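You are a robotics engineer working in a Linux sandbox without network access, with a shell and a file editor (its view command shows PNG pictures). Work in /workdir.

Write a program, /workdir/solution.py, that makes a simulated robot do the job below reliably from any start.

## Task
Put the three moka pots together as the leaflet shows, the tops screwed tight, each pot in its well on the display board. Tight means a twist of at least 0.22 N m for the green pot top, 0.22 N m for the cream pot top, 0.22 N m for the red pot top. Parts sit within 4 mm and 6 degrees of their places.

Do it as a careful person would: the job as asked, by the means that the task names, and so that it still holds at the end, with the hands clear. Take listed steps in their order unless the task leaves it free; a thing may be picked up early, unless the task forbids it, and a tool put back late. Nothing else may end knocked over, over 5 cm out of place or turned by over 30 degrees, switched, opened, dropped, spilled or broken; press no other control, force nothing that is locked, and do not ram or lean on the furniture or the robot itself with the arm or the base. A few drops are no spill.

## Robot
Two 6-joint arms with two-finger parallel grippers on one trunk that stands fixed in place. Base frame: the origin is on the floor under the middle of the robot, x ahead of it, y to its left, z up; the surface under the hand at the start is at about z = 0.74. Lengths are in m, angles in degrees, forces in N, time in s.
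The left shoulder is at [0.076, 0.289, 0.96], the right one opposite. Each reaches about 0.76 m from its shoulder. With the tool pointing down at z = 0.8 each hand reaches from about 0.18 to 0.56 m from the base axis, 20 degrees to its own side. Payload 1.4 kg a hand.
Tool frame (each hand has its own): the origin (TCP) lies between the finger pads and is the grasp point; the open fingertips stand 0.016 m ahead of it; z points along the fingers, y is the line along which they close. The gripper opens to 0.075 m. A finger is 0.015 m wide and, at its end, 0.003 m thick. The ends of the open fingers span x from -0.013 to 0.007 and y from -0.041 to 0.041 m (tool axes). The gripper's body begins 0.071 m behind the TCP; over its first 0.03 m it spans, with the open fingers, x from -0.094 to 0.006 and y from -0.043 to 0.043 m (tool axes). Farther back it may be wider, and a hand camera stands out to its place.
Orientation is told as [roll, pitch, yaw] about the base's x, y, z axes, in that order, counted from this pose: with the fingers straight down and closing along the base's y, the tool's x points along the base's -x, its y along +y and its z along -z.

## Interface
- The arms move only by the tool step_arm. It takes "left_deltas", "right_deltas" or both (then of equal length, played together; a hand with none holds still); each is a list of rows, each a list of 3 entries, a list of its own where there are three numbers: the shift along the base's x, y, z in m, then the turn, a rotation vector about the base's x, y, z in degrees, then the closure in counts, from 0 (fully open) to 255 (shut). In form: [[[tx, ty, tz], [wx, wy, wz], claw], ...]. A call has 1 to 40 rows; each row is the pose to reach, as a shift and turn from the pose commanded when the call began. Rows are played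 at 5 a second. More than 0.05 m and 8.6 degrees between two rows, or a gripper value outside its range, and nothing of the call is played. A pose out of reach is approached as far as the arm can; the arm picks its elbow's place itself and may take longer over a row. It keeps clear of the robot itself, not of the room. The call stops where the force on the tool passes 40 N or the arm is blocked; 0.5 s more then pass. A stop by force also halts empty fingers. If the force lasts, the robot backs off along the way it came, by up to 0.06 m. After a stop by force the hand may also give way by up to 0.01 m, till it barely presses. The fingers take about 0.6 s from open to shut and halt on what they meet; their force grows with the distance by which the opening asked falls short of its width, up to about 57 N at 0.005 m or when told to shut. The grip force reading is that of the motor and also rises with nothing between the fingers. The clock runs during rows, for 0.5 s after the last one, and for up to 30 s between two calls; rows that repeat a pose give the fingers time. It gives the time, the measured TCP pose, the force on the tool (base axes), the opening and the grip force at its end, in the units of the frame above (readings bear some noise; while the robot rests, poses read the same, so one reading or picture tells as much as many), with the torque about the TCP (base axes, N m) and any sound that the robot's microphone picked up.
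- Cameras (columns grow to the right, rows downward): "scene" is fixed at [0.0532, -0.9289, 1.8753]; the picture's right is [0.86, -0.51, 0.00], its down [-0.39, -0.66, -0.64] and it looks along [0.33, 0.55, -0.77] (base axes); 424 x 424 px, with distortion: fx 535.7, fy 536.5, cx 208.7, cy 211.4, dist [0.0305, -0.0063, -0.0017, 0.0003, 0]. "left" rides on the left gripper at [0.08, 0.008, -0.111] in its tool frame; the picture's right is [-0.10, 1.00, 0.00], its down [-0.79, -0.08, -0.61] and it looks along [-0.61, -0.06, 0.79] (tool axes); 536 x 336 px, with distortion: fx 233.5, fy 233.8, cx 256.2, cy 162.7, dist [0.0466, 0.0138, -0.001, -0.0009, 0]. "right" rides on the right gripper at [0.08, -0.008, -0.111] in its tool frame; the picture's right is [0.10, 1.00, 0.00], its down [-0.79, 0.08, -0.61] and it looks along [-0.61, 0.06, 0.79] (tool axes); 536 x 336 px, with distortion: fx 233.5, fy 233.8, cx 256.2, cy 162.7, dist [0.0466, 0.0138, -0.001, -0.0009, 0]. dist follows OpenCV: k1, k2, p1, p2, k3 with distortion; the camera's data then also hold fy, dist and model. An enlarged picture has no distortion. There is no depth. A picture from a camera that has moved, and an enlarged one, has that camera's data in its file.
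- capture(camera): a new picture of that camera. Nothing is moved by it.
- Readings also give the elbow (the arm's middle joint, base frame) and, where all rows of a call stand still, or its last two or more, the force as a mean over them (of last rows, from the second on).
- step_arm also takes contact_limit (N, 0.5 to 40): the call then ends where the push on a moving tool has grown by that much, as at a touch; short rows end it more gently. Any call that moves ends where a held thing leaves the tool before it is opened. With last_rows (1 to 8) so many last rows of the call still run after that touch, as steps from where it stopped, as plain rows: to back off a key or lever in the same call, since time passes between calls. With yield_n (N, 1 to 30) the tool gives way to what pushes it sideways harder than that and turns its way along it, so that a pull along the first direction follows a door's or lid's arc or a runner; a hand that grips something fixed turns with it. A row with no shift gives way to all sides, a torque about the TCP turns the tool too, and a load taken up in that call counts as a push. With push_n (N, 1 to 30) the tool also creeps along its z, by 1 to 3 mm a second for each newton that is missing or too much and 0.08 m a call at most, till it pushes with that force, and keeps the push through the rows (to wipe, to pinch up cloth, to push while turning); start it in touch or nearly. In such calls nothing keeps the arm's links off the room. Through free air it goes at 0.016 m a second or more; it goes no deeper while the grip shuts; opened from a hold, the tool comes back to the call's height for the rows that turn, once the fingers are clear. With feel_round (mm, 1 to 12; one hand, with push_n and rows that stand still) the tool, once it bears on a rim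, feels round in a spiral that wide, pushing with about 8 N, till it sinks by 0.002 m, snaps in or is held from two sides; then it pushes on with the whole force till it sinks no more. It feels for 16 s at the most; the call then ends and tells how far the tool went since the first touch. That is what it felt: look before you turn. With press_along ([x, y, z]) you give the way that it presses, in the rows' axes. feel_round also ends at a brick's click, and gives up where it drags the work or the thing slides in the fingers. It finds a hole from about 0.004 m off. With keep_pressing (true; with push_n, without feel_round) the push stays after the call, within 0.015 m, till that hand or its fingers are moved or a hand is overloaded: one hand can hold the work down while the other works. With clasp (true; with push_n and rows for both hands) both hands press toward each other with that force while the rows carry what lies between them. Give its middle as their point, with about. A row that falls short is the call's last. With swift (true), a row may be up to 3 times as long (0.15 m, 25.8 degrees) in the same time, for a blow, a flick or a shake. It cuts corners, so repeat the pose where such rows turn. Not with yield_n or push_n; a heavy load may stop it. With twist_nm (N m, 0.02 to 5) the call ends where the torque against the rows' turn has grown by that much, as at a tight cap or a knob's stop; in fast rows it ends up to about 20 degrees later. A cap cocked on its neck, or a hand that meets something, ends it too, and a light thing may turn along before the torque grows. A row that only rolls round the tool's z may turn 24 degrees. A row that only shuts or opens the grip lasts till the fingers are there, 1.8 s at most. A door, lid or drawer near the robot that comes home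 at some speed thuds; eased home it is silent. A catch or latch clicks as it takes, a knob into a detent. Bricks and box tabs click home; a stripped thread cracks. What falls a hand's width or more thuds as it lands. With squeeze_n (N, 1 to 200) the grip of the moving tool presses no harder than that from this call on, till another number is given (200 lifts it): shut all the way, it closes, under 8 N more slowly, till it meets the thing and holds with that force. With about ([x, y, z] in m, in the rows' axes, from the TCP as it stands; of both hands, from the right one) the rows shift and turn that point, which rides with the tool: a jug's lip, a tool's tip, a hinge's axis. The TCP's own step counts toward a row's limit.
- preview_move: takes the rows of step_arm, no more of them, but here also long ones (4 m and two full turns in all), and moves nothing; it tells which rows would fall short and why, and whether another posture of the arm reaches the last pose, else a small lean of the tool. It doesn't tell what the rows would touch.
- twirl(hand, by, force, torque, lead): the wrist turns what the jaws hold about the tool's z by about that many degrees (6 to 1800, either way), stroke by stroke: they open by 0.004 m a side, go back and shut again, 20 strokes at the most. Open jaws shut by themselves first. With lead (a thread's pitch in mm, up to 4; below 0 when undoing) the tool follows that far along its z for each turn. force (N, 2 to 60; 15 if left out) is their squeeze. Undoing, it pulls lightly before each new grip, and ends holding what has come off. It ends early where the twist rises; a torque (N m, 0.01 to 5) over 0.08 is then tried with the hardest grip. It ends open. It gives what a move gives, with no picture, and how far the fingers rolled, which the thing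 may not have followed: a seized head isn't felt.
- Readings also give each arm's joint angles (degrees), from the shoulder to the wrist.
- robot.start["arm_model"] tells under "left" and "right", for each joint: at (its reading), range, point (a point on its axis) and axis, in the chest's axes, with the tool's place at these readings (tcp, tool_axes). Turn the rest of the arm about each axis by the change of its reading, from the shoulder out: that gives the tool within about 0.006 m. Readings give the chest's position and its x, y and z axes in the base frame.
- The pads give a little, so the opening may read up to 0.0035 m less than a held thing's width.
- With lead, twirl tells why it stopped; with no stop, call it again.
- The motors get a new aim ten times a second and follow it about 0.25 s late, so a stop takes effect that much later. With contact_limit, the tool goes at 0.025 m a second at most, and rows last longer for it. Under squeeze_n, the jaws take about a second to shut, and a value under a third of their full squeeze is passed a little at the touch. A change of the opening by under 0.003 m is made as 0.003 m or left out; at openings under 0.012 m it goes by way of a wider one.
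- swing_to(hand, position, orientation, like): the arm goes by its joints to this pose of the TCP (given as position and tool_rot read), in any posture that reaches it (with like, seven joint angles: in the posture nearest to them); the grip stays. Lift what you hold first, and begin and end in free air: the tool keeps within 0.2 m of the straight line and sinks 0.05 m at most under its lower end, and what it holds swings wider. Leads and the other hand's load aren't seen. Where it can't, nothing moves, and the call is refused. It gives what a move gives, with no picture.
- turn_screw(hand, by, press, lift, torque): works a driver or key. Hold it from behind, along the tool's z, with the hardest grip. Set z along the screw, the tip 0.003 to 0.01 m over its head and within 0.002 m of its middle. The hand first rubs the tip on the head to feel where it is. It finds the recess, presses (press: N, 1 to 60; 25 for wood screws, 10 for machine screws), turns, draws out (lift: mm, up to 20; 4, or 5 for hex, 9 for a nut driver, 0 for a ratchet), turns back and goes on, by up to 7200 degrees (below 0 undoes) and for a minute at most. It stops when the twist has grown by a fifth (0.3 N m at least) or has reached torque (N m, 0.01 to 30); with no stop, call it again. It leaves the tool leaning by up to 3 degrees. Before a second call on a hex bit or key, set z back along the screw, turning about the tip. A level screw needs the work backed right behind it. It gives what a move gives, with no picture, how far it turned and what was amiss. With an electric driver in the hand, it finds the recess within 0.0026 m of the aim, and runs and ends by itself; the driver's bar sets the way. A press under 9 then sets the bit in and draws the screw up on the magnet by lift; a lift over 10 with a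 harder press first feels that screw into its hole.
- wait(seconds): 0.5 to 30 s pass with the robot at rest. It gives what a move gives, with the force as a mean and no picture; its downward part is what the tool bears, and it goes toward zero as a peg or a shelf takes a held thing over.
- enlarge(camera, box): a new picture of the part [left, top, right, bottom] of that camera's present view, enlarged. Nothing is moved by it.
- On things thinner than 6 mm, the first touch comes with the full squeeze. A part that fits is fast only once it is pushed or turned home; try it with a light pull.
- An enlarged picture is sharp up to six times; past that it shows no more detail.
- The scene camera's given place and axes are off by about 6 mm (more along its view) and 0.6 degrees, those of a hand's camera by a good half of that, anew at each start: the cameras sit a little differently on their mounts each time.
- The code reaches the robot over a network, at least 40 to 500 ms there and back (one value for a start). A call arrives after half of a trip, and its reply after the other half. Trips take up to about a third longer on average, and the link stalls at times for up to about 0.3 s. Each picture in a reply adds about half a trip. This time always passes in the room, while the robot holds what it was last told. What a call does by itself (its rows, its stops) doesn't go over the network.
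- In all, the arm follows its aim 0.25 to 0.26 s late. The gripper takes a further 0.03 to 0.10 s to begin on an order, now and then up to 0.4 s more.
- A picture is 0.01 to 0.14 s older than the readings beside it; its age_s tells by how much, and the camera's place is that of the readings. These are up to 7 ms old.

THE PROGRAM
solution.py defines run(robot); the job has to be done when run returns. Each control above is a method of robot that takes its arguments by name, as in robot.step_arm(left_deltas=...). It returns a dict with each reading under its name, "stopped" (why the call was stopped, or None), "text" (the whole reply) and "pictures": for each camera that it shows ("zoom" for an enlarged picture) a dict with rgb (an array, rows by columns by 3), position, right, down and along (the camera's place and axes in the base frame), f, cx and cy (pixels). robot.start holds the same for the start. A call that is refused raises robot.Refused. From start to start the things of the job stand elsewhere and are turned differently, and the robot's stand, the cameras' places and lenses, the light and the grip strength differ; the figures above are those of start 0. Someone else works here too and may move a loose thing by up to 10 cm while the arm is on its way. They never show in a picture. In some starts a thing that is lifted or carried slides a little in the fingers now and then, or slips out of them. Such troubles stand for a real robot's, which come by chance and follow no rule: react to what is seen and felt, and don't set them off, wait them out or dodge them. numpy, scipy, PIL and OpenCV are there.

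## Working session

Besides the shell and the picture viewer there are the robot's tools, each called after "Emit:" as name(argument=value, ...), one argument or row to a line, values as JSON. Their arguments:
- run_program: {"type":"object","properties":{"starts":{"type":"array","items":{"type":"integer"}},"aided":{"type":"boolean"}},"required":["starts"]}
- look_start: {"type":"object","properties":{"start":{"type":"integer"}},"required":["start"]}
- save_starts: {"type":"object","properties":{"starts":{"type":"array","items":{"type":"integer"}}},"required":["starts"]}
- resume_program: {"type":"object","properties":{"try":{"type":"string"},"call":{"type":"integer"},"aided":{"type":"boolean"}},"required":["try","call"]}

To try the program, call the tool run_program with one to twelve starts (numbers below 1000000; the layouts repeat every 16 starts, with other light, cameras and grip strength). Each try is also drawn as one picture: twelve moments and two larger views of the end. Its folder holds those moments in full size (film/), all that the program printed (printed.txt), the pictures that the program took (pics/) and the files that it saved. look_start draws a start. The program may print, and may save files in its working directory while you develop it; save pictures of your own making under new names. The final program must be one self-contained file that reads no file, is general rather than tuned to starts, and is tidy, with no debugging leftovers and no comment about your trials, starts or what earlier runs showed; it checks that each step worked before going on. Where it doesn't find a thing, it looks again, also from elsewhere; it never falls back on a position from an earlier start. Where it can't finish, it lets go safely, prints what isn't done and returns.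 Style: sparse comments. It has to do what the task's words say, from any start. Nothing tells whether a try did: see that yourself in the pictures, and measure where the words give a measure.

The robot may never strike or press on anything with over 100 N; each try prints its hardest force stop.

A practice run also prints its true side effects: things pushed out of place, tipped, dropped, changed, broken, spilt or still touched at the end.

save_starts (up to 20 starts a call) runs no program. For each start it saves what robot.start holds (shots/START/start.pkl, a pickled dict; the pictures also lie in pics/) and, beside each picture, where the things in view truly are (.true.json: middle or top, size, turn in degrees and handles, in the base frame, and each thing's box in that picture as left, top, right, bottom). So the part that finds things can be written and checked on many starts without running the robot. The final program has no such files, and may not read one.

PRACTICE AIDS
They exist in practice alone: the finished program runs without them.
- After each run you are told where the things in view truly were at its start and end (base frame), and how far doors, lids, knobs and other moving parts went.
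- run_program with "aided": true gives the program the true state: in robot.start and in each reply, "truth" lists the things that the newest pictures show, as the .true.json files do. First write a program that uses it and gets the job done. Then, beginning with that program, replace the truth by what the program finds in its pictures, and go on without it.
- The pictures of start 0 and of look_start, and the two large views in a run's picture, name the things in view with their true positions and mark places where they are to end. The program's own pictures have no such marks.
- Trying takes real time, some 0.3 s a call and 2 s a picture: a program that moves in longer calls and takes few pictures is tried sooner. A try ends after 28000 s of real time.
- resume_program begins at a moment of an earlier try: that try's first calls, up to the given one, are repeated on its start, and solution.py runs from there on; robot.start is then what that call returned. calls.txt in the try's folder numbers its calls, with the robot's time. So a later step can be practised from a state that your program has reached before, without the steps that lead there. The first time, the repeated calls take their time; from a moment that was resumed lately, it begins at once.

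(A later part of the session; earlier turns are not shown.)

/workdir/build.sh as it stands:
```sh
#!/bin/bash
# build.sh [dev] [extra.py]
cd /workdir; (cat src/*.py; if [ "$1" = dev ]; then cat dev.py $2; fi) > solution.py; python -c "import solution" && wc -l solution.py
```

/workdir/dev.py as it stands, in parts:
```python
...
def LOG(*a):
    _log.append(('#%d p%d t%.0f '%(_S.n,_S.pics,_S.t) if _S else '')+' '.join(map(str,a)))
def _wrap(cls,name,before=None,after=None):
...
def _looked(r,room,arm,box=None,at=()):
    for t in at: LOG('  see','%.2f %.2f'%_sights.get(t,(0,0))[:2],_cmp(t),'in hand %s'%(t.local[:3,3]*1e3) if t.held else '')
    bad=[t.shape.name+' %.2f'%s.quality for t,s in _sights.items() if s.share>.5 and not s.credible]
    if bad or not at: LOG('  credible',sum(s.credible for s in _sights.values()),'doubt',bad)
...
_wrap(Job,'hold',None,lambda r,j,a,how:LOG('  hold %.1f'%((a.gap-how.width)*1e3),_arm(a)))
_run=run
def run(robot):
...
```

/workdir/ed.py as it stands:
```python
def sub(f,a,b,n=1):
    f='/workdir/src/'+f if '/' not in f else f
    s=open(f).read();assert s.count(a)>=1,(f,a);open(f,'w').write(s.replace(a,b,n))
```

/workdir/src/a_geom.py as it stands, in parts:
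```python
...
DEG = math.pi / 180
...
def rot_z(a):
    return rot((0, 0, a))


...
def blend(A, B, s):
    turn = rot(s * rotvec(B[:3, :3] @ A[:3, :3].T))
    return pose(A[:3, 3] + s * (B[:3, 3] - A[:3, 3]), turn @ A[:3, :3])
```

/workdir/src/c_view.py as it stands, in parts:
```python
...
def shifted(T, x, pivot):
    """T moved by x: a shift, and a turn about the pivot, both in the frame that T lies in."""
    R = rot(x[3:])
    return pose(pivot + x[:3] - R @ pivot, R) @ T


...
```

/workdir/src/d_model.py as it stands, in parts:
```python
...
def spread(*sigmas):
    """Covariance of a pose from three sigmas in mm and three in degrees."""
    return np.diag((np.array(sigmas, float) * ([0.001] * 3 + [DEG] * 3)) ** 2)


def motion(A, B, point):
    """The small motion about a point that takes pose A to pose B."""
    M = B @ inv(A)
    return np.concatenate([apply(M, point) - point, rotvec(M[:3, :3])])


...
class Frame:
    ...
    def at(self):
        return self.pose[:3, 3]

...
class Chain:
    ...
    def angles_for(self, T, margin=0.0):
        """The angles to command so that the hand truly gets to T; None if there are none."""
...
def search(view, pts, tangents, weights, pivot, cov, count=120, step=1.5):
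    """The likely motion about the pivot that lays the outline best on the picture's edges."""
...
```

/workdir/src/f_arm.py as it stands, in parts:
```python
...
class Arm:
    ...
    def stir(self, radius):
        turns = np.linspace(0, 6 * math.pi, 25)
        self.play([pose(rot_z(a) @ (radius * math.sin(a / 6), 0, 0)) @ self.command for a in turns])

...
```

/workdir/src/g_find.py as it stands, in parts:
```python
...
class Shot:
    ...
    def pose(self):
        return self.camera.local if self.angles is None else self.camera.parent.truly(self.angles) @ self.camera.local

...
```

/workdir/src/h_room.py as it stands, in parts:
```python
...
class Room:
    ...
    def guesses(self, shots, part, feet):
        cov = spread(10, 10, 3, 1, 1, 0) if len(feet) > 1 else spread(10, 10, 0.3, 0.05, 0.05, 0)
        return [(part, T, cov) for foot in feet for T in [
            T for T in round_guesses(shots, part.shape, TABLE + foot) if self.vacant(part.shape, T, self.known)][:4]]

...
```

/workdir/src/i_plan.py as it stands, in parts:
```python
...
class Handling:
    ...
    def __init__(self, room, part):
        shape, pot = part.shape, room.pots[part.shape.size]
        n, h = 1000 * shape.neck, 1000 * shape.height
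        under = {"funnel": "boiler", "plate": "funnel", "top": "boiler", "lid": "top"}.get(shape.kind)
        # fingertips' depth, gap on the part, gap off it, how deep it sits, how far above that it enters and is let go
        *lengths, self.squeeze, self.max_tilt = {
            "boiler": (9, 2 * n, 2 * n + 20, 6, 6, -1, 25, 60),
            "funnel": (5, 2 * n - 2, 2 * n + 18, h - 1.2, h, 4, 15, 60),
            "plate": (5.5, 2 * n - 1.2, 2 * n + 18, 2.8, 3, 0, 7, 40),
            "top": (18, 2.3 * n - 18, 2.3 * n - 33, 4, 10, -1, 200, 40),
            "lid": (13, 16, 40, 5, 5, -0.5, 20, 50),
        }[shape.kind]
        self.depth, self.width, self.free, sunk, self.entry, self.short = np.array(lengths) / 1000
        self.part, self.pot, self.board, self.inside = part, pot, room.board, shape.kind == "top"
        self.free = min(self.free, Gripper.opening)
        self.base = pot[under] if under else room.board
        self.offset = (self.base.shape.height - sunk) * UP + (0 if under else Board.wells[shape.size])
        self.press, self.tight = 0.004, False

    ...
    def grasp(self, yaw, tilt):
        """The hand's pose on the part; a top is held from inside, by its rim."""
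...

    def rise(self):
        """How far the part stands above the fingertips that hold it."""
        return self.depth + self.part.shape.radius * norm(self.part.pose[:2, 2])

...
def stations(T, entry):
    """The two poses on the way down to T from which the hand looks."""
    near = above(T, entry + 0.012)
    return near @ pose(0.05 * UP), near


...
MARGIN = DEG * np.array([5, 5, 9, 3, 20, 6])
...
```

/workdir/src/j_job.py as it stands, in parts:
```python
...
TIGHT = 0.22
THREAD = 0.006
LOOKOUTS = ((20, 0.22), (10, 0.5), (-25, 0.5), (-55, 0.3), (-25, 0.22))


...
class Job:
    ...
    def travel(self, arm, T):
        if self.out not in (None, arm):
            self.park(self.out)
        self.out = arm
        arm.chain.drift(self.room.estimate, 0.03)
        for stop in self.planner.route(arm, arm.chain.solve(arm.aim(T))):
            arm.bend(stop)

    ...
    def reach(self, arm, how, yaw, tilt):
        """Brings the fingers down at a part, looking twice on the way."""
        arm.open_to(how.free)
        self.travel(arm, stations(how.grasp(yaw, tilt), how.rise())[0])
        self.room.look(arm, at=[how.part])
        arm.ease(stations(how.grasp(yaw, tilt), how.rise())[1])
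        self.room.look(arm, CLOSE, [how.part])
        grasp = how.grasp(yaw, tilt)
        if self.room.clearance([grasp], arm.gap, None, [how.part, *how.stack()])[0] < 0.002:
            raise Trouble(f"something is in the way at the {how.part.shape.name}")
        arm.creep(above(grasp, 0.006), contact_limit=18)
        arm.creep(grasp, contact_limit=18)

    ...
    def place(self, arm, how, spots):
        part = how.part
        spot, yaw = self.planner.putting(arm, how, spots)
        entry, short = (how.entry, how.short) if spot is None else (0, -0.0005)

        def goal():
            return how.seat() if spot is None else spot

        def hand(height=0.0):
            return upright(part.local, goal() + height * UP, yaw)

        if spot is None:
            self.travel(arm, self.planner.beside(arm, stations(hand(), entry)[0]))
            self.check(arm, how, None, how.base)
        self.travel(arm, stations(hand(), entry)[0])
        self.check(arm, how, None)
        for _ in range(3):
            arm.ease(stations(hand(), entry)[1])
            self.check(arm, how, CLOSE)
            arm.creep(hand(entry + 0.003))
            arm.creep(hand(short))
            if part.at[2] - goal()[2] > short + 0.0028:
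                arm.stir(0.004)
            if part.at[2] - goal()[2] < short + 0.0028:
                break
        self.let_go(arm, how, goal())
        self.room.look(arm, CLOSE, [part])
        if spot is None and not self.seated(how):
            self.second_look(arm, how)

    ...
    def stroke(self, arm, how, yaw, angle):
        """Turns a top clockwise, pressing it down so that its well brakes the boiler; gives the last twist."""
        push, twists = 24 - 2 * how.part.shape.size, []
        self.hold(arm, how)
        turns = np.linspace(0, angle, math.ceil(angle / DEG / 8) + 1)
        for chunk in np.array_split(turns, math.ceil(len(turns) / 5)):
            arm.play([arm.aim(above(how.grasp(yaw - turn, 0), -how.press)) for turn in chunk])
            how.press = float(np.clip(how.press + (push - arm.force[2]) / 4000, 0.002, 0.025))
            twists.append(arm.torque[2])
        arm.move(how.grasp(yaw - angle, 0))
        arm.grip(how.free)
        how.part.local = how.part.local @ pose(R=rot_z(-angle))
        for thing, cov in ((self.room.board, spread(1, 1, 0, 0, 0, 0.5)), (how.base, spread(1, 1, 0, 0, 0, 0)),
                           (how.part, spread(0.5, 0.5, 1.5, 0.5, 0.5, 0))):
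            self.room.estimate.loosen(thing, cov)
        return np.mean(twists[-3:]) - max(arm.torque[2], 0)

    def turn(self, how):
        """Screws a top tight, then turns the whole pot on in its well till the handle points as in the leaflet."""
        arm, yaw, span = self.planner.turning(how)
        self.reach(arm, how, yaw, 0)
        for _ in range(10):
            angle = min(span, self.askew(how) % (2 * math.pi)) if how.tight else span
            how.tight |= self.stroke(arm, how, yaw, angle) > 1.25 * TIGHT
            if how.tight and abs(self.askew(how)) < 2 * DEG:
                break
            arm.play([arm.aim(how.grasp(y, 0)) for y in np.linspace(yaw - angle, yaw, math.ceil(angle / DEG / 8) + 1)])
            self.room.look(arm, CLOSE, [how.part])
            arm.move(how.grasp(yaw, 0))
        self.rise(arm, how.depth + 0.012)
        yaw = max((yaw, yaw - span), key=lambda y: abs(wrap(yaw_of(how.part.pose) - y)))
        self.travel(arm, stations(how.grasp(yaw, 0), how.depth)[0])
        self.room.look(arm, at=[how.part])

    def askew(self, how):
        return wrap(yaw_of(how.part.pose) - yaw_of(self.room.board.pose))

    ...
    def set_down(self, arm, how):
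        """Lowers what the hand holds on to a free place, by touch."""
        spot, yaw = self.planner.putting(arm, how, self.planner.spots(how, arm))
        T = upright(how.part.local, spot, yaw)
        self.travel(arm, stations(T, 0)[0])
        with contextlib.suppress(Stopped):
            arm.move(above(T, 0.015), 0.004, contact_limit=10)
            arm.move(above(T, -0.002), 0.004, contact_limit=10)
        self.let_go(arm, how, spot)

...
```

```bash
cd /workdir; sed -n '/PICK medium funnel/,$p' runs/021_start33/log.txt | cut -c1-200 | head -50; grep -h "TURN\|stroke\|TROUBLE\|NOT SEATED\|STIR\|EVENT\|END" runs/021_start3[69]/log.txt | cut -c1-200
```

```text
#127 p47 t220 PICK medium funnel left tilt 30 yaw -26 cost 33
#130 p48 t230   see 0.77 1.00 medium funnel [ 582.7   40.6  740.4] tilt 0.2 | err [  9.7  13.6   0.4] tilt 0 yaw -81 
#133 p49 t233   see 0.81 1.00 medium funnel [ 582.6   40.5  740.5] tilt 0.2 | err [  9.6  13.5   0.5] tilt 0 yaw -81 
#134 p49 t235   creep miss [-0.6  0.   0.2] l lag [-0.4 -0.3  1.9] -0.3 F [-1.9  0.8  1.3] Tz -0.06 gap 72.4
#135 p49 t236   creep miss [-0.  -0.7  0.8] l lag [-0.5 -0.9  2.8] -0.3 F [ 3.7 -2.2  0.5] Tz -0.05 gap 72.4
#136 p49 t238   hold -0.7 l lag [ 0.2 -0.8  2.1] -0.2 F [-5.6  3.1  1.3] Tz -0.06 gap 51.3
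#137 p49 t240  put None yaw -52
#139 p50 t242   see 0.77 0.86 medium funnel [ 393.1   40.   894.2] tilt 0.5 | err [ 10.1   9.    0.2] tilt 1 yaw -106 in hand [-27.   -0.6 -56. ]
#139 p50 t242   see 0.69 0.93 medium boiler [339.8 -53.1 751.9] tilt 0.1 yaw -35 | err [10.8  9.9 -0.1] tilt 0 yaw 129 
#141 p51 t244   see 0.78 0.85 medium funnel [322.  -35.1 870.1] tilt 0.4 | err [12.   6.9 -0.9] tilt 1 yaw -107 in hand [-26.7  -0.6 -56.1]
#144 p52 t248   see 0.90 0.87 medium funnel [338.1 -52.  828. ] tilt 0.4 | err [ 11.1   9.    0. ] tilt 1 yaw -107 in hand [-27.4  -0.5 -55.2]
#145 p52 t250   creep miss [ 0.   0.3 -1.1] l lag [-0.4  0.3  0.9] -0.1 F [ 1.4 -3.8  0.9] Tz 0.03 gap 51.3
#146 p52 t253   creep miss [ 1.9 -1.6  3.2] l lag [ 1.5 -1.3  4.2] -0.1 F [ 0.4 -1.2  6.5] Tz -0.07 gap 51.3
#147 p52 t259   STIR l lag [ 1.6 -3.6  4.2] -0.2 F [-0.1 -0.8  5.7] Tz 0.01 gap 51.3
#150 p53 t262   see 0.88 0.86 medium funnel [337.6 -48.5 828. ] tilt 5.7 | err [  9.6  10.5   4. ] tilt 6 yaw -106 in hand [-30.7   2.  -51.4]
#151 p53 t264   creep miss [ 1.   2.6 -1.6] l lag [ 0.1  1.9 -0.4] -0.1 F [ 3.8 -5.5 -0.4] Tz -0.02 gap 51.3
#152 p53 t268   creep miss [ 1.3 -3.2  6.5] l lag [ 1.4 -1.3  6.2] -0.3 F [-2.3  3.3 10.2] Tz 0.00 gap 50.7
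#153 p53 t274   STIR l lag [ 2.3 -1.8  4.8] -0.2 F [-1.6  1.8  9.3] Tz 0.04 gap 50.7
#156 p54 t276   see 0.34 0.86 medium funnel [345.6 -56.3 829.3] tilt 7.1 | err [ 13.6   2.7   2.3] tilt 9 yaw -104 in hand [-22.9   3.4 -52.5]
#156 p54 t276   credible 8 doubt ['large funnel 0.28']
#157 p54 t279   creep miss [ 1.  -1.4  0. ] l lag [ 1.3 -0.5  1. ] 0.0 F [-5.3  5.3 -1. ] Tz 0.01 gap 50.7
#158 p54 t282   creep miss [ 2.3 -1.8  7.4] l lag [ 3.7 -2.2  8.5] 0.2 F [-2.2  2.  16.6] Tz 0.08 gap 50.7
#159 p54 t288   STIR l lag [ 3.5 -3.1  8.4] 0.3 F [-5.7  6.3 14.4] Tz 0.11 gap 50.7
#162 p55 t292   see 0.37 0.56 medium funnel [337.1 -49.2 757.8] tilt 4.5 | err [ 8.1  8.8 -4.2] tilt 20 yaw -105 
#162 p55 t292  NOT SEATED medium funnel [-0.8  0.3 -3.3] 4.6 base medium boiler [340.1 -53.2 751.7] tilt 0.1 yaw -35 | err [10.1  9.8 -0.3] tilt 0 yaw 128
#165 p56 t296 TROUBLE in look the medium funnel is not where it was
#165 p56 t296 RECOVER
#167 p56 t300 FIND medium funnel
#170 p57 t309   credible 10 doubt []
#172 p58 t311   credible 10 doubt []
#174 p59 t313   credible 9 doubt []
#176 p60 t315   credible 12 doubt []
#176 p60 t315 retrieve True medium funnel [340.8 -54.4 764.8] tilt 1.0 | err [ 11.8   3.6   2.8] tilt 20 yaw -105
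#176 p60 t315  NOT SEATED medium funnel [ 0.6 -1.3  3.9] 0.9 base medium boiler [340.3 -53.1 751.7] tilt 0.2 yaw -35 | err [10.3  9.9 -0.3] tilt 0 yaw 128
#176 p60 t315 PICK medium funnel right tilt 0 yaw 41 cost 2
#178 p61 t347   see 0.47 0.94 medium funnel [341.2 -54.5 764.9] tilt 1.2 | err [ 12.2   3.5   2.9] tilt 20 yaw -105 
#181 p62 t350   see 0.33 0.92 medium funnel [341.5 -54.9 764.8] tilt 1.2 | err [ 12.5   3.1   2.8] tilt 20 yaw -105 
#182 p62 t353   creep miss [-0.3  1.  -0.8] r lag [ 0.   0.5  1.4] -0.1 F [-0.1  0.1  2.4] Tz 0.00 gap 72.1
#183 p62 t354   creep miss [ 0.7 -0.3  0.2] r lag [ 0.8  0.2  1.6] -0.2 F [ 0.5  0.2  2.6] Tz 0.01 gap 72.1
#184 p62 t356   hold -1.3 r lag [-0.5  0.6  1.3] -0.1 F [-4.2 -3.8  2.2] Tz 0.06 gap 50.7
#185 p62 t358  put None yaw 41
#187 p63 t360   see 0.54 0.80 medium funnel [ 415.8 -120.1  909.7] tilt 11.2 | err [ 21.8  13.9   6.7] tilt 13 yaw -104 in hand [ 12.   -0.  -58.8]
#187 p63 t360   see 0.72 0.96 medium boiler [340.2 -53.  751.7] tilt 0.2 yaw -35 | err [11.2 10.  -0.3] tilt 0 yaw 130 
#187 p63 t360 TROUBLE in mount a pose is out of the right arm's reach
#187 p63 t360 RECOVER
#187 p63 t360  put None yaw 71
#189 p64 t363   see 0.50 0.81 medium funnel [274.9 -18.2 875.6] tilt 3.5 | err [ 15.9  13.8   5.6] tilt 14 yaw -74 in hand [ 14.2   0.9 -56.7]
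#189 p64 t363   see 0.62 0.95 medium boiler [340.2 -53.  751.7] tilt 0.2 yaw -35 | err [11.2 10.  -0.3] tilt 0 yaw 130 
#189 p64 t363 TROUBLE in mount a pose is out of the right arm's reach
#189 p64 t363 RECOVER
#128 p47 t234   STIR r lag [-0.7 -0.3  3. ] -0.4 F [-3.   1.  13.2] Tz -0.02 gap 58.4
#134 p48 t248   STIR r lag [ 0.1  0.8  3.8] -0.1 F [-2.9 -2.  14.7] Tz 0.10 gap 57.9
#140 p49 t262   STIR r lag [ 0.6 -0.   3.6] -0.3 F [-2.2  1.6 17.4] Tz -0.03 gap 57.9
#278 p86 t449 TURN red top
#294 p88 t478  stroke 108 200 0.04 0.12/0.7/10 0.07/1.0/15 0.08/0.7/20 0.14/0.6/20 0.06/0.2/21 0.08/0.3/18 0.06/0.3/-5 0.05/0.3/-0 press 8 boiler yaw before -139.0
#306 p89 t503  stroke 108 200 0.07 0.16/0.7/20 0.08/1.2/19 0.12/0.7/20 0.13/0.4/20 0.08/0.1/20 0.04/0.4/16 -0.02/0.2/-6 0.01/0.1/-2 press 9 boiler yaw before -139.0
#318 p90 t528  stroke 108 200 0.07 0.07/0.7/24 0.07/0.7/19 0.07/0.8/20 0.04/0.7/20 0.08/0.6/21 0.08/0.8/18 0.07/0.4/-5 -0.03/0.2/-3 press 8 boiler yaw before -140.0
#330 p91 t553  stroke 108 200 0.30 0.10/0.8/22 0.08/0.7/20 0.09/0.6/20 0.14/1.2/20 0.46/2.6/20 0.36/2.4/22 0.05/0.9/-3 0.02/0.2/0 press 7 boiler yaw before 167.0
#342 p92 t578  stroke 108 200 0.41 0.37/3.2/17 0.64/3.8/22 0.59/3.2/19 0.44/3.0/20 0.50/2.8/23 0.48/2.8/21 0.16/1.1/-1 0.06/0.2/-0 press 7 boiler yaw before -29.0
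#352 p93 t600  stroke 108 128 0.39 0.50/2.8/21 0.45/3.0/20 0.44/2.8/20 0.48/3.0/20 0.09/1.4/0 0.07/0.7/2 press 7 boiler yaw before -155.0
#355 p94 t606 TURN red top
#366 p96 t623  stroke 108 4 0.36 0.39/2.5/19 0.05/0.8/-4 0.03/0.7/-0 press 8 boiler yaw before -158.0
#393 p103 t664 TURN cream top
#409 p105 t693  stroke 135 200 0.09 0.07/0.6/9 0.11/0.9/13 0.06/0.9/18 0.09/0.5/23 0.08/0.7/21 0.09/0.9/21 0.08/0.6/-4 0.00/0.2/-1 press 11 boiler yaw before 173.0
#421 p106 t718  stroke 135 200 0.07 0.13/0.8/24 0.08/1.0/23 0.10/0.6/22 0.06/0.8/20 0.08/0.9/21 0.09/0.5/23 0.07/0.4/-3 0.01/0.1/-0 press 11 boiler yaw before 173.0
#433 p107 t743  stroke 135 200 0.07 0.07/0.9/23 0.14/1.0/23 0.09/0.8/22 0.11/0.5/22 0.13/0.7/22 0.06/0.5/23 0.06/0.6/-4 0.03/0.1/-0 press 10 boiler yaw before 172.0
#445 p108 t768  stroke 135 200 0.26 0.11/0.8/23 0.10/0.8/22 0.06/0.7/21 0.18/0.9/22 0.40/2.1/21 0.30/1.6/23 0.06/0.4/-2 0.03/0.2/-0 press 10 boiler yaw before 121.0
#457 p109 t794  stroke 135 200 0.44 0.45/3.3/21 0.47/2.7/18 0.50/2.8/22 0.39/2.9/23 0.45/2.5/23 0.49/2.4/23 0.01/0.4/-4 -0.02/0.2/-1 press 10 boiler yaw before -75.0
#465 p110 t812  stroke 135 39 0.47 0.51/3.2/24 0.52/3.3/22 0.17/1.4/2 0.05/0.3/0 press 10 boiler yaw before -112.0
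#468 p111 t815 TURN cream top
#479 p113 t832  stroke 135 4 0.25 0.31/1.4/21 0.04/0.6/-3 0.06/0.4/-0 press 10 boiler yaw before -115.0
#503 p120 t867 TURN green top
#521 p122 t903  stroke 49 200 0.03 0.06/0.8/3 0.08/0.6/11 0.10/0.7/16 0.06/0.5/21 0.05/0.3/21 0.00/0.5/24 0.00/0.4/-3 0.01/0.2/-1 press 16 boiler yaw before -113.0
#533 p123 t928  stroke 49 200 0.07 0.06/0.7/24 0.06/0.7/22 0.08/0.8/23 0.05/0.3/24 0.06/0.3/22 0.09/0.5/24 0.02/0.3/-4 -0.01/0.0/-1 press 17 boiler yaw before -113.0
#545 p124 t953  stroke 49 200 0.05 0.05/1.0/25 0.06/0.8/23 0.04/0.7/23 0.05/0.4/23 0.05/0.3/23 0.05/0.2/24 0.01/0.1/-3 -0.02/0.1/-2 press 18 boiler yaw before -113.0
#557 p125 t978  stroke 49 200 0.21 0.04/0.8/25 0.05/0.9/25 0.06/0.8/23 0.07/0.6/22 0.32/2.3/25 0.33/2.1/26 0.05/0.6/-3 0.03/0.1/0 press 18 boiler yaw before -164.0
#569 p126 t1003  stroke 49 200 0.25 0.45/3.1/26 0.45/3.0/25 0.43/2.9/24 0.28/2.4/26 0.29/2.1/26 0.33/2.3/25 0.15/0.8/2 0.05/0.3/-1 press 16 boiler yaw before 1.0
#581 p127 t1029  stroke 49 200 0.38 0.36/2.7/20 0.39/2.7/22 0.38/2.7/23 0.43/2.4/23 0.38/2.0/24 0.37/2.0/26 0.08/0.5/-2 0.01/0.1/0 press 17 boiler yaw before 163.0
#593 p128 t1054  stroke 49 200 0.33 0.33/2.9/24 0.35/2.9/21 0.40/3.0/23 0.32/2.7/23 0.32/2.1/25 0.34/2.1/26 0.02/0.6/-3 -0.01/0.1/0 press 18 boiler yaw before -35.0
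#603 p129 t1076  stroke 49 130 0.32 0.38/2.6/25 0.43/2.9/24 0.36/2.8/23 0.33/2.2/24 0.06/0.8/-2 0.05/0.2/-1 press 17 boiler yaw before -163.0
#606 p130 t1082 TURN green top
#618 p132 t1108  stroke 151 9 0.39 0.46/2.4/27 0.09/0.9/-2 0.07/0.7/-1 press 16 boiler yaw before -171.0
#691 p151 t1229 END cpu 138
#150 p54 t227   STIR l lag [ 0.   0.3  3.5] 0.0 F [ 1.1 -2.7  7.1] Tz 0.03 gap 51.2
#156 p55 t240   STIR l lag [ 0.4  0.4  3.4] 0.1 F [-1.8  3.3  6.9] Tz 0.00 gap 51.2
#162 p56 t254   STIR l lag [ 0.6 -0.6  4. ] -0.0 F [ 0.  -0.6  7.6] Tz 0.03 gap 51.2
#278 p87 t409 TURN red top
#294 p89 t437  stroke 124 200 0.05 0.03/0.6/11 0.08/0.9/16 0.05/1.0/18 0.04/0.6/22 0.09/0.3/19 0.08/0.6/19 0.01/0.4/-3 0.02/0.1/-2 press 8 boiler yaw before 37.0
#306 p90 t462  stroke 124 200 0.07 -0.02/1.1/23 0.04/1.0/22 0.06/0.8/18 0.07/0.7/18 0.07/0.2/21 0.08/0.6/19 0.08/0.4/-5 -0.04/0.1/-2 press 8 boiler yaw before 37.0
#318 p91 t486  stroke 124 200 0.02 0.04/0.9/24 0.00/1.2/20 0.07/0.8/16 0.06/0.6/22 0.04/0.6/17 0.04/0.6/19 0.05/0.5/-5 0.03/-0.0/-1 press 8 boiler yaw before 36.0
#330 p92 t510  stroke 124 200 0.24 0.04/1.3/22 0.05/0.7/21 0.02/0.7/18 0.11/0.7/20 0.39/2.0/18 0.30/2.2/16 0.08/0.5/-6 0.03/0.2/1 press 9 boiler yaw before -14.0
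#342 p93 t535  stroke 124 200 0.35 0.56/3.9/23 0.49/3.6/23 0.40/2.8/21 0.44/2.3/21 0.30/2.3/19 0.46/3.2/19 0.08/0.7/-3 0.05/0.4/-2 press 8 boiler yaw before 150.0
#354 p94 t559  stroke 124 197 0.40 0.56/3.6/21 0.55/3.2/21 0.54/2.9/20 0.51/2.9/22 0.31/2.3/17 0.41/2.3/21 0.04/0.5/-5 0.01/0.0/-1 press 8 boiler yaw before -45.0
#380 p101 t602 TURN cream top
#396 p103 t630  stroke 146 200 0.06 0.10/0.6/6 0.11/0.9/14 0.06/0.6/18 0.09/0.6/21 0.07/0.6/20 0.03/0.4/21 0.06/0.3/-3 0.00/0.1/0 press 12 boiler yaw before 94.0
#408 p104 t654  stroke 146 200 0.05 0.07/1.1/24 0.07/0.7/23 0.03/0.7/20 0.10/0.8/20 0.08/0.6/20 0.07/0.9/23 0.04/0.4/-4 0.03/0.3/0 press 13 boiler yaw before 93.0
#420 p105 t679  stroke 146 200 0.01 0.07/1.1/24 0.07/0.7/23 0.05/0.6/22 0.05/0.4/21 0.09/0.2/22 0.05/0.6/20 0.05/0.6/-5 0.05/0.2/1 press 13 boiler yaw before 93.0
#432 p106 t703  stroke 146 200 0.24 0.06/1.1/25 0.07/0.6/22 0.03/0.5/22 0.07/0.8/22 0.45/2.3/23 0.35/2.0/24 0.05/0.7/-4 0.05/0.3/-2 press 11 boiler yaw before 43.0
#444 p107 t727  stroke 146 200 0.43 0.45/3.4/22 0.41/2.9/22 0.38/2.7/22 0.38/2.3/22 0.48/2.3/22 0.42/2.2/24 0.03/0.6/-3 0.00/0.2/-0 press 11 boiler yaw before -153.0
#452 p108 t746  stroke 146 57 0.43 0.45/2.9/23 0.42/2.9/21 0.04/0.9/-2 -0.01/0.1/-0 press 10 boiler yaw before 152.0
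#476 p115 t782 TURN green top
#494 p117 t816  stroke 54 200 0.07 0.06/0.8/7 0.04/0.7/12 0.09/0.6/18 0.10/0.6/22 0.04/0.7/23 0.09/0.3/24 0.05/0.2/-4 0.01/0.1/-0 press 14 boiler yaw before -98.0
#506 p118 t840  stroke 54 200 0.03 0.05/0.9/26 0.05/0.7/23 0.07/0.6/23 0.01/0.6/21 0.08/0.5/26 0.08/0.6/25 -0.01/0.3/-3 0.03/-0.0/-0 press 13 boiler yaw before -99.0
#518 p119 t864  stroke 54 200 0.07 0.05/1.1/24 0.04/0.7/23 0.05/0.7/22 0.09/0.3/23 0.07/0.2/24 0.09/0.3/25 0.00/0.3/-3 0.01/-0.1/-1 press 14 boiler yaw before -99.0
#530 p120 t888  stroke 54 200 0.24 0.09/0.5/26 0.07/0.6/24 0.06/0.8/23 0.09/0.6/23 0.45/2.2/25 0.30/1.8/25 0.08/0.5/-2 0.04/0.3/-1 press 14 boiler yaw before -150.0
#542 p121 t913  stroke 54 200 0.33 0.49/2.8/26 0.45/2.7/26 0.40/2.5/23 0.38/2.4/23 0.31/1.8/25 0.40/2.0/26 0.03/0.5/-2 0.03/-0.1/-1 press 12 boiler yaw before 14.0
#552 p122 t934  stroke 54 151 0.37 0.47/2.9/24 0.37/2.7/22 0.46/2.4/24 0.35/2.2/23 0.06/0.4/-4 0.02/0.1/-0 press 13 boiler yaw before -135.0
#626 p141 t1044 END cpu 128
```

View /workdir/runs/021_start39/film.png

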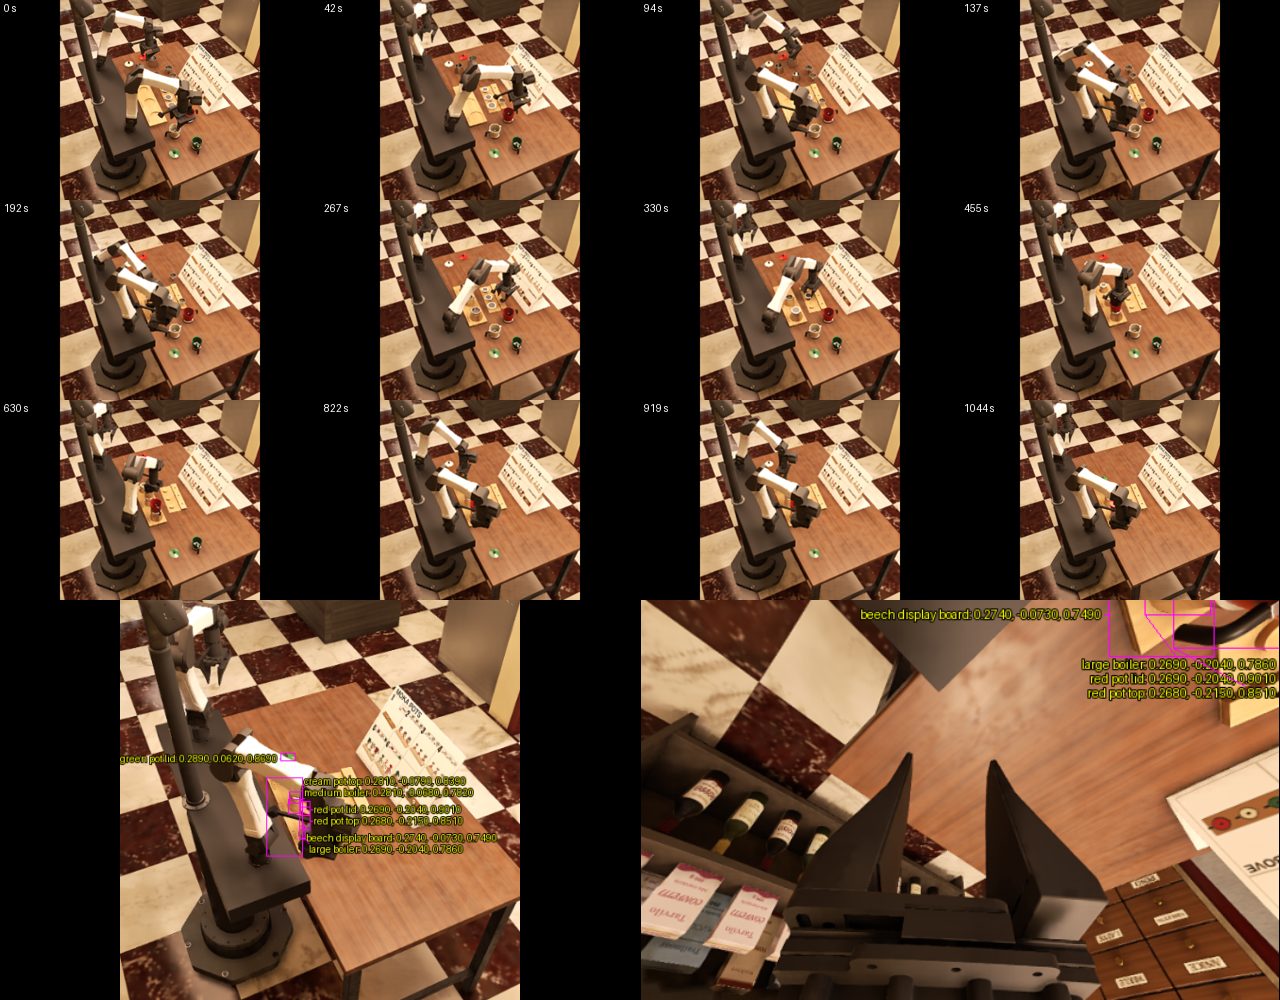

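```bash
cd /workdir
python - <<'E'
from ed import sub
sub('i_plan.py','''        # fingertips' depth, gap on the part, gap off it, how deep it sits, how far above that it enters and is let go
''','''        # fingertips' depth, gap on the part and off it, how deep it sits, and how far above that it enters,
        # is let go, counts as stuck
''')
sub('i_plan.py','6, 6, -1, 25, 60)','6, 6, -1, 2.2, 25, 60)')
sub('i_plan.py','h - 1.2, h, 4, 15, 60)','h - 1.2, h, 8, 13, 15, 60)')
sub('i_plan.py','2.8, 3, 0, 7, 40)','2.8, 3, 0.5, 5, 7, 40)')
sub('i_plan.py','4, 10, -1, 200, 40)','4, 10, -1, 2.2, 200, 40)')
sub('i_plan.py','5, 5, -0.5, 20, 50)','5, 5, -0.5, 2.4, 20, 50)')
sub('i_plan.py','self.entry, self.short =','self.entry, self.short, self.stuck =')
sub('j_job.py','''            if part.at[2] - goal()[2] > short + 0.0028:
                arm.stir(0.004)
            if part.at[2] - goal()[2] < short + 0.0028:
''','''            if part.at[2] - goal()[2] > how.stuck:
                arm.stir(0.004)
            if part.at[2] - goal()[2] < how.stuck:
''')
sub('j_job.py','''    def rise(self''','''    def approach(self, arm, T, entry):
        """Travels to the upper station over T, or as near to it as the arm reaches."""
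        far, near = stations(T, entry)
        poses = (blend(far, near, s) for s in (0, 0.3, 0.6))
        self.travel(arm, next((P for P in poses if arm.chain.angles_for(P, MARGIN / 4) is not None), near))

    def rise(self''')
sub('j_job.py','self.travel(arm, stations(how.grasp(yaw, tilt), how.rise())[0])','self.approach(arm, how.grasp(yaw, tilt), how.rise())')
sub('j_job.py','self.travel(arm, stations(hand(), entry)[0])','self.approach(arm, hand(), entry)')
sub('j_job.py','self.travel(arm, stations(how.grasp(yaw, 0), how.depth)[0])','self.approach(arm, how.grasp(yaw, 0), how.depth)')
sub('j_job.py','self.travel(arm, stations(T, 0)[0])','self.approach(arm, T, 0)')
sub('j_job.py','''        how.part.local = how.part.local @ pose(R=rot_z(-angle))
''','''        how.part.local = how.part.local @ pose(R=rot_z(WRIST_GIVE * twists[-1] - angle))
''')
sub('j_job.py','''self.askew(how) % (2 * math.pi)) if''','''self.askew(how) % (2 * math.pi) + 2 * TIGHT * WRIST_GIVE) if''')
sub('j_job.py','''THREAD = 0.006
''','''THREAD = 0.006
WRIST_GIVE = 7 * DEG
''')
sub('h_room.py''' + [(part, pose(seat), spread(2, 2, 2.5, 3, 3, 0))]
''','''
        for tilt, way in [(0, 0), *itertools.product(DEG * np.array([8, 16, 24]), DEG * np.arange(0, 360, 30))]:
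            x = np.array([0, 0, part.shape.neck * math.sin(tilt), *rot_z(way) @ (tilt, 0, 0)])
            guesses.append((part, shifted(pose(seat), x, seat + part.mark), spread(2, 2, 2.5, 4, 4, 0)))
''')
sub('/workdir/dev.py',"'in hand %s'%(t.local[:3,3]*1e3) if t.held else ''","'slid %s'%(motion(_ih[0],t.local,np.array([0,0,-.012]))*([1e3]*3+[1/DEG]*3))[:5] if t.held else ''")
sub('/workdir/dev.py',"_run=run","""_ih=[np.eye(4)]
_wrap(Job,'pick',None,lambda r,j,how:_ih.__setitem__(0,how.part.local.copy()))
_wrap(Job,'check',lambda j,a,how,*x:abs(a.gap-_g[0])>.0005 and (LOG('  GAP %.1f -> %.1f'%(_g[0]*1e3,a.gap*1e3)),_g.__setitem__(0,a.gap)));_g=[0]
_wrap(Job,'hold',None,lambda r,j,a,how:_g.__setitem__(0,a.gap))
_run=run""")
E
cat > sumlog.py <<'E'
import sys,glob,re,numpy as np
for d in sys.argv[1:]:
  for f in sorted(glob.glob(f'/workdir/runs/{d}*/log.txt')):
    print('==',f.split('/')[-2]);tw=[];q=[]
    for l in open(f):
        l=l.rstrip()
        m=re.search(r'slid \[(.*?)\]',l)
        v=np.array(m.group(1).split(),float) if m else np.zeros(5)
        if ' stroke' in l: tw.append(l.split()[6])
        if 'TURN' in l: tw.append('|')
        s=re.search(r' see (\S+) (\S+)',l)
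        if re.search('TROUBLE|NOT SEATED|STIR|EVENT|END|CRASH|GAP|WRONG|retrieve|missing \[\'',l) or np.abs(v[:3]).max()>3.5 or np.abs(v[3:]).max()>6 or (s and float(s.group(1))<.36): print(re.sub(' +',' ',l)[:170])
    print(' '.join(tw))
E
./build.sh dev
```

```text
1708 solution.py
  File "<stdin>", line 43
    ''')
    ^
SyntaxError: unterminated triple-quoted string literal (detected at line 49)
```

Emit:
run_program(
  starts=[40,41,42,43,44,45],
  aided=true,
)

```text
start 40: the program ran to its end; ended at 1076 s after 588 calls; force stops 0; side effects: none; picture: runs/022_start40/film.png
truly, at the start (base frame, m): beech display board middle [0.291, -0.014, 0.749], turned -87.0 degrees; small boiler middle [0.373, 0.41, 0.766], turned 55.0 degrees; small coffee funnel middle [0.485, -0.1, 0.768], turned -90.0 degrees; small filter plate middle [0.411, 0.06, 0.762], turned -90.0 degrees; green pot lid middle [0.273, -0.433, 0.754], turned 165.0 degrees; medium boiler middle [0.244, 0.25, 0.77], turned -93.0 degrees; medium coffee funnel middle [0.485, 0.06, 0.772], turned -90.0 degrees; medium filter plate middle [0.411, -0.02, 0.762], turned -90.0 degrees; cream pot lid middle [0.255, 0.428, 0.754], turned 18.0 degrees; large boiler middle [0.371, 0.276, 0.774], turned -106.0 degrees; large coffee funnel middle [0.509, 0.182, 0.77], turned 100.0 degrees; large filter plate middle [0.411, -0.1, 0.762], turned -90.0 degrees; red pot lid middle [0.628, 0.324, 0.754], turned -149.0 degrees; green pot top middle [0.439, -0.204, 0.773], turned 13.0 degrees; cream pot top middle [0.29, -0.332, 0.777], turned 11.0 degrees; red pot top middle [0.457, -0.366, 0.781], turned -68.0 degrees
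truly, at the end (base frame, m): beech display board middle [0.29, -0.015, 0.749], turned -87.0 degrees; small boiler middle [0.289, 0.121, 0.778], turned -112.0 degrees; green pot lid middle [0.289, 0.121, 0.869], turned -84.0 degrees; medium boiler middle [0.296, -0.01, 0.782], turned 143.0 degrees; cream pot lid middle [0.296, -0.011, 0.885], turned -79.0 degrees; large boiler middle [0.302, -0.145, 0.786], turned 169.0 degrees; red pot lid middle [0.302, -0.145, 0.901], turned 146.0 degrees; green pot top middle [0.29, 0.11, 0.827], turned -86.0 degrees; cream pot top middle [0.297, -0.021, 0.839], turned -85.0 degrees; red pot top middle [0.303, -0.156, 0.851], turned -84.0 degrees
all three pots are put together

start 41: the program ran to its end; ended at 1218 s after 617 calls; force stops 0; side effects: none; picture: runs/022_start41/film.png
truly, at the start (base frame, m): beech display board middle [0.247, 0.083, 0.749], turned -93.0 degrees; small boiler middle [0.573, 0.256, 0.766], turned 17.0 degrees; small coffee funnel middle [0.504, -0.092, 0.768], turned -86.0 degrees; small filter plate middle [0.419, 0.063, 0.762], turned -86.0 degrees; green pot lid middle [0.248, -0.439, 0.754], turned 4.0 degrees; medium boiler middle [0.334, 0.387, 0.77], turned -178.0 degrees; medium coffee funnel middle [0.493, 0.068, 0.772], turned -86.0 degrees; medium filter plate middle [0.424, -0.017, 0.762], turned -86.0 degrees; cream pot lid middle [0.223, 0.388, 0.754], turned -76.0 degrees; large boiler middle [0.412, 0.249, 0.774], turned 157.0 degrees; large coffee funnel middle [0.498, -0.012, 0.776], turned -86.0 degrees; large filter plate middle [0.43, -0.097, 0.762], turned -86.0 degrees; red pot lid middle [0.478, 0.369, 0.754], turned -22.0 degrees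; green pot top middle [0.447, -0.245, 0.773], turned 3.0 degrees; cream pot top middle [0.261, -0.237, 0.777], turned 13.0 degrees; red pot top middle [0.398, -0.416, 0.781], turned 140.0 degrees
truly, at the end (base frame, m): beech display board middle [0.246, 0.083, 0.749], turned -93.0 degrees; small boiler middle [0.259, 0.216, 0.778], turned 135.0 degrees; green pot lid middle [0.259, 0.216, 0.869], turned 151.0 degrees; medium boiler middle [0.25, 0.088, 0.782], turned 78.0 degrees; cream pot lid middle [0.251, 0.088, 0.885], turned 178.0 degrees; large boiler middle [0.244, -0.046, 0.786], turned -169.0 degrees; red pot lid middle [0.245, -0.045, 0.901], turned -82.0 degrees; green pot top middle [0.259, 0.206, 0.827], turned -91.0 degrees; cream pot top middle [0.25, 0.077, 0.839], turned -90.0 degrees; red pot top middle [0.244, -0.057, 0.851], turned -90.0 degrees
all three pots are put together

start 42: the program ran to its end; ended at 1088 s after 597 calls; force stops 0; side effects: none; picture: runs/022_start42/film.png
truly, at the start (base frame, m): beech display board middle [0.316, -0.137, 0.749], turned 93.0 degrees; small boiler middle [0.475, 0.18, 0.766], turned 158.0 degrees; small coffee funnel middle [0.53, -0.127, 0.768], turned -83.0 degrees; small filter plate middle [0.436, 0.022, 0.762], turned -83.0 degrees; green pot lid middle [0.427, -0.495, 0.754], turned -40.0 degrees; medium boiler middle [0.67, 0.159, 0.77], turned 126.0 degrees; medium coffee funnel middle [0.509, 0.032, 0.772], turned -83.0 degrees; medium filter plate middle [0.446, -0.057, 0.762], turned -83.0 degrees; cream pot lid middle [0.325, 0.319, 0.754], turned -42.0 degrees; large boiler middle [0.282, 0.183, 0.774], turned 113.0 degrees; large coffee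 funnel middle [0.519, -0.048, 0.776], turned -83.0 degrees; large filter plate middle [0.456, -0.136, 0.762], turned -83.0 degrees; red pot lid middle [0.449, 0.329, 0.754], turned -178.0 degrees; green pot top middle [0.483, -0.307, 0.773], turned -171.0 degrees; cream pot top middle [0.307, -0.388, 0.777], turned -174.0 degrees; red pot top middle [0.575, -0.464, 0.781], turned -75.0 degrees
truly, at the end (base frame, m): beech display board middle [0.315, -0.137, 0.749], turned 93.0 degrees; small boiler middle [0.315, -0.273, 0.778], turned 47.0 degrees; green pot lid middle [0.315, -0.273, 0.869], turned -5.0 degrees; medium boiler middle [0.311, -0.142, 0.782], turned -30.0 degrees; cream pot lid middle [0.311, -0.141, 0.885], turned -137.0 degrees; red pot lid middle [0.305, -0.008, 0.901], turned 125.0 degrees; green pot top middle [0.314, -0.262, 0.827], turned 96.0 degrees; cream pot top middle [0.31, -0.131, 0.839], turned 94.0 degrees; red pot top middle [0.303, 0.002, 0.851], turned 95.0 degrees
all three pots are put together

start 43: the program ran to its end; ended at 1117 s after 645 calls; force stops 0; side effects: none; picture: runs/022_start43/film.png
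truly, at the start (base frame, m): beech display board middle [0.337, -0.049, 0.749], turned -85.0 degrees; small boiler middle [0.507, 0.229, 0.766], turned -8.0 degrees; small coffee funnel middle [0.559, -0.157, 0.768], turned -90.0 degrees; small filter plate middle [0.484, 0.002, 0.762], turned -90.0 degrees; green pot lid middle [0.482, -0.472, 0.754], turned 108.0 degrees; medium boiler middle [0.387, 0.238, 0.77], turned -82.0 degrees; medium coffee funnel middle [0.558, 0.003, 0.772], turned -90.0 degrees; medium filter plate middle [0.485, -0.078, 0.762], turned -90.0 degrees; cream pot lid middle [0.285, 0.294, 0.754], turned -115.0 degrees; large boiler middle [0.486, 0.127, 0.774], turned -102.0 degrees; large coffee funnel middle [0.559, -0.077, 0.776], turned -90.0 degrees; large filter plate middle [0.485, -0.158, 0.762], turned -90.0 degrees; red pot lid middle [0.511, 0.394, 0.754], turned 125.0 degrees; green pot top middle [0.498, -0.261, 0.773], turned -15.0 degrees; cream pot top middle [0.307, -0.333, 0.777], turned 147.0 degrees; red pot top middle [0.555, -0.352, 0.781], turned 1.0 degrees
truly, at the end (base frame, m): beech display board middle [0.336, -0.049, 0.749], turned -85.0 degrees; small boiler middle [0.329, 0.087, 0.778], turned -111.0 degrees; green pot lid middle [0.329, 0.086, 0.869], turned -176.0 degrees; medium boiler middle [0.34, -0.045, 0.782], turned -8.0 degrees; cream pot lid middle [0.34, -0.044, 0.885], turned 85.0 degrees; large boiler middle [0.352, -0.179, 0.786], turned 140.0 degrees; red pot lid middle [0.353, -0.18, 0.901], turned 55.0 degrees; green pot top middle [0.33, 0.076, 0.827], turned -84.0 degrees; cream pot top middle [0.342, -0.056, 0.839], turned -82.0 degrees; red pot top middle [0.353, -0.19, 0.851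], turned -82.0 degrees
large funnel: stopped in row 3 (right hand): the held thing left the tool; the commanded pose is now the measured one
all three pots are put together

start 44: the program ran to its end; ended at 1149 s after 664 calls; force stops 0; side effects: none; picture: runs/022_start44/film.png
truly, at the start (base frame, m): beech display board middle [0.249, 0.039, 0.749], turned -88.0 degrees; small boiler middle [0.595, 0.347, 0.766], turned -159.0 degrees; small coffee funnel middle [0.505, 0.03, 0.762], turned 1.0 degrees; small filter plate middle [0.388, 0.115, 0.762], turned -80.0 degrees; green pot lid middle [0.328, -0.33, 0.754], turned 0.0 degrees; medium boiler middle [0.261, 0.323, 0.77], turned -170.0 degrees; medium coffee funnel middle [0.461, 0.128, 0.772], turned -80.0 degrees; medium filter plate middle [0.401, 0.036, 0.762], turned -80.0 degrees; cream pot lid middle [0.27, 0.434, 0.754], turned 111.0 degrees; large boiler middle [0.373, 0.311, 0.774], turned -78.0 degrees; large coffee funnel middle [0.484, 0.223, 0.77], turned 174.0 degrees; large filter plate middle [0.415, -0.043, 0.762], turned -80.0 degrees; red pot lid middle [0.47, 0.509, 0.754], turned 8.0 degrees; green pot top middle [0.484, -0.19, 0.773], turned 0.0 degrees; cream pot top middle [0.301, -0.217, 0.777], turned 7.0 degrees; red pot top middle [0.546, -0.322, 0.781], turned -59.0 degrees
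truly, at the end (base frame, m): beech display board middle [0.247, 0.039, 0.749], turned -88.0 degrees; small boiler middle [0.248, 0.173, 0.778], turned 21.0 degrees; green pot lid middle [0.249, 0.173, 0.869], turned 95.0 degrees; medium boiler middle [0.253, 0.044, 0.782], turned 39.0 degrees; cream pot lid middle [0.253, 0.044, 0.885], turned 3.0 degrees; large boiler middle [0.257, -0.091, 0.786], turned 168.0 degrees; red pot lid middle [0.258, -0.09, 0.901], turned -82.0 degrees; green pot top middle [0.249, 0.162, 0.827], turned -84.0 degrees; cream pot top middle [0.254, 0.033, 0.839], turned -84.0 degrees; red pot top middle [0.258, -0.102, 0.851], turned -86.0 degrees
red top: the red top is not where it was
all three pots are put together

start 45: the program ran to its end; ended at 1079 s after 636 calls; force stops 0; side effects: none; picture: runs/022_start45/film.png
truly, at the start (base frame, m): beech display board middle [0.304, -0.13, 0.749], turned -92.0 degrees; small boiler middle [0.555, 0.16, 0.766], turned 80.0 degrees; small coffee funnel middle [0.516, -0.172, 0.768], turned -95.0 degrees; small filter plate middle [0.455, -0.007, 0.762], turned -95.0 degrees; green pot lid middle [0.309, -0.518, 0.754], turned -84.0 degrees; medium boiler middle [0.302, 0.351, 0.77], turned 175.0 degrees; medium coffee funnel middle [0.568, -0.015, 0.766], turned 95.0 degrees; medium filter plate middle [0.448, -0.087, 0.762], turned -95.0 degrees; cream pot lid middle [0.3, 0.158, 0.754], turned 82.0 degrees; large boiler middle [0.43, 0.16, 0.774], turned 80.0 degrees; large coffee funnel middle [0.522, -0.093, 0.776], turned -95.0 degrees; large filter plate middle [0.442, -0.167, 0.762], turned -95.0 degrees; red pot lid middle [0.46, 0.355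, 0.754], turned 143.0 degrees; green pot top middle [0.509, -0.321, 0.773], turned 10.0 degrees; cream pot top middle [0.291, -0.391, 0.777], turned 7.0 degrees; red pot top middle [0.558, -0.452, 0.781], turned -26.0 degrees
truly, at the end (base frame, m): beech display board middle [0.303, -0.131, 0.749], turned -92.0 degrees; small boiler middle [0.313, 0.005, 0.778], turned -73.0 degrees; green pot lid middle [0.313, 0.004, 0.869], turned 8.0 degrees; medium boiler middle [0.309, -0.127, 0.782], turned -35.0 degrees; large boiler middle [0.304, -0.262, 0.786], turned -31.0 degrees; red pot lid middle [0.305, -0.262, 0.901], turned 70.0 degrees; green pot top middle [0.313, -0.006, 0.827], turned -91.0 degrees; cream pot top middle [0.309, -0.138, 0.839], turned -90.0 degrees; red pot top middle [0.305, -0.272, 0.851], turned -87.0 degrees
all three pots are put together
```

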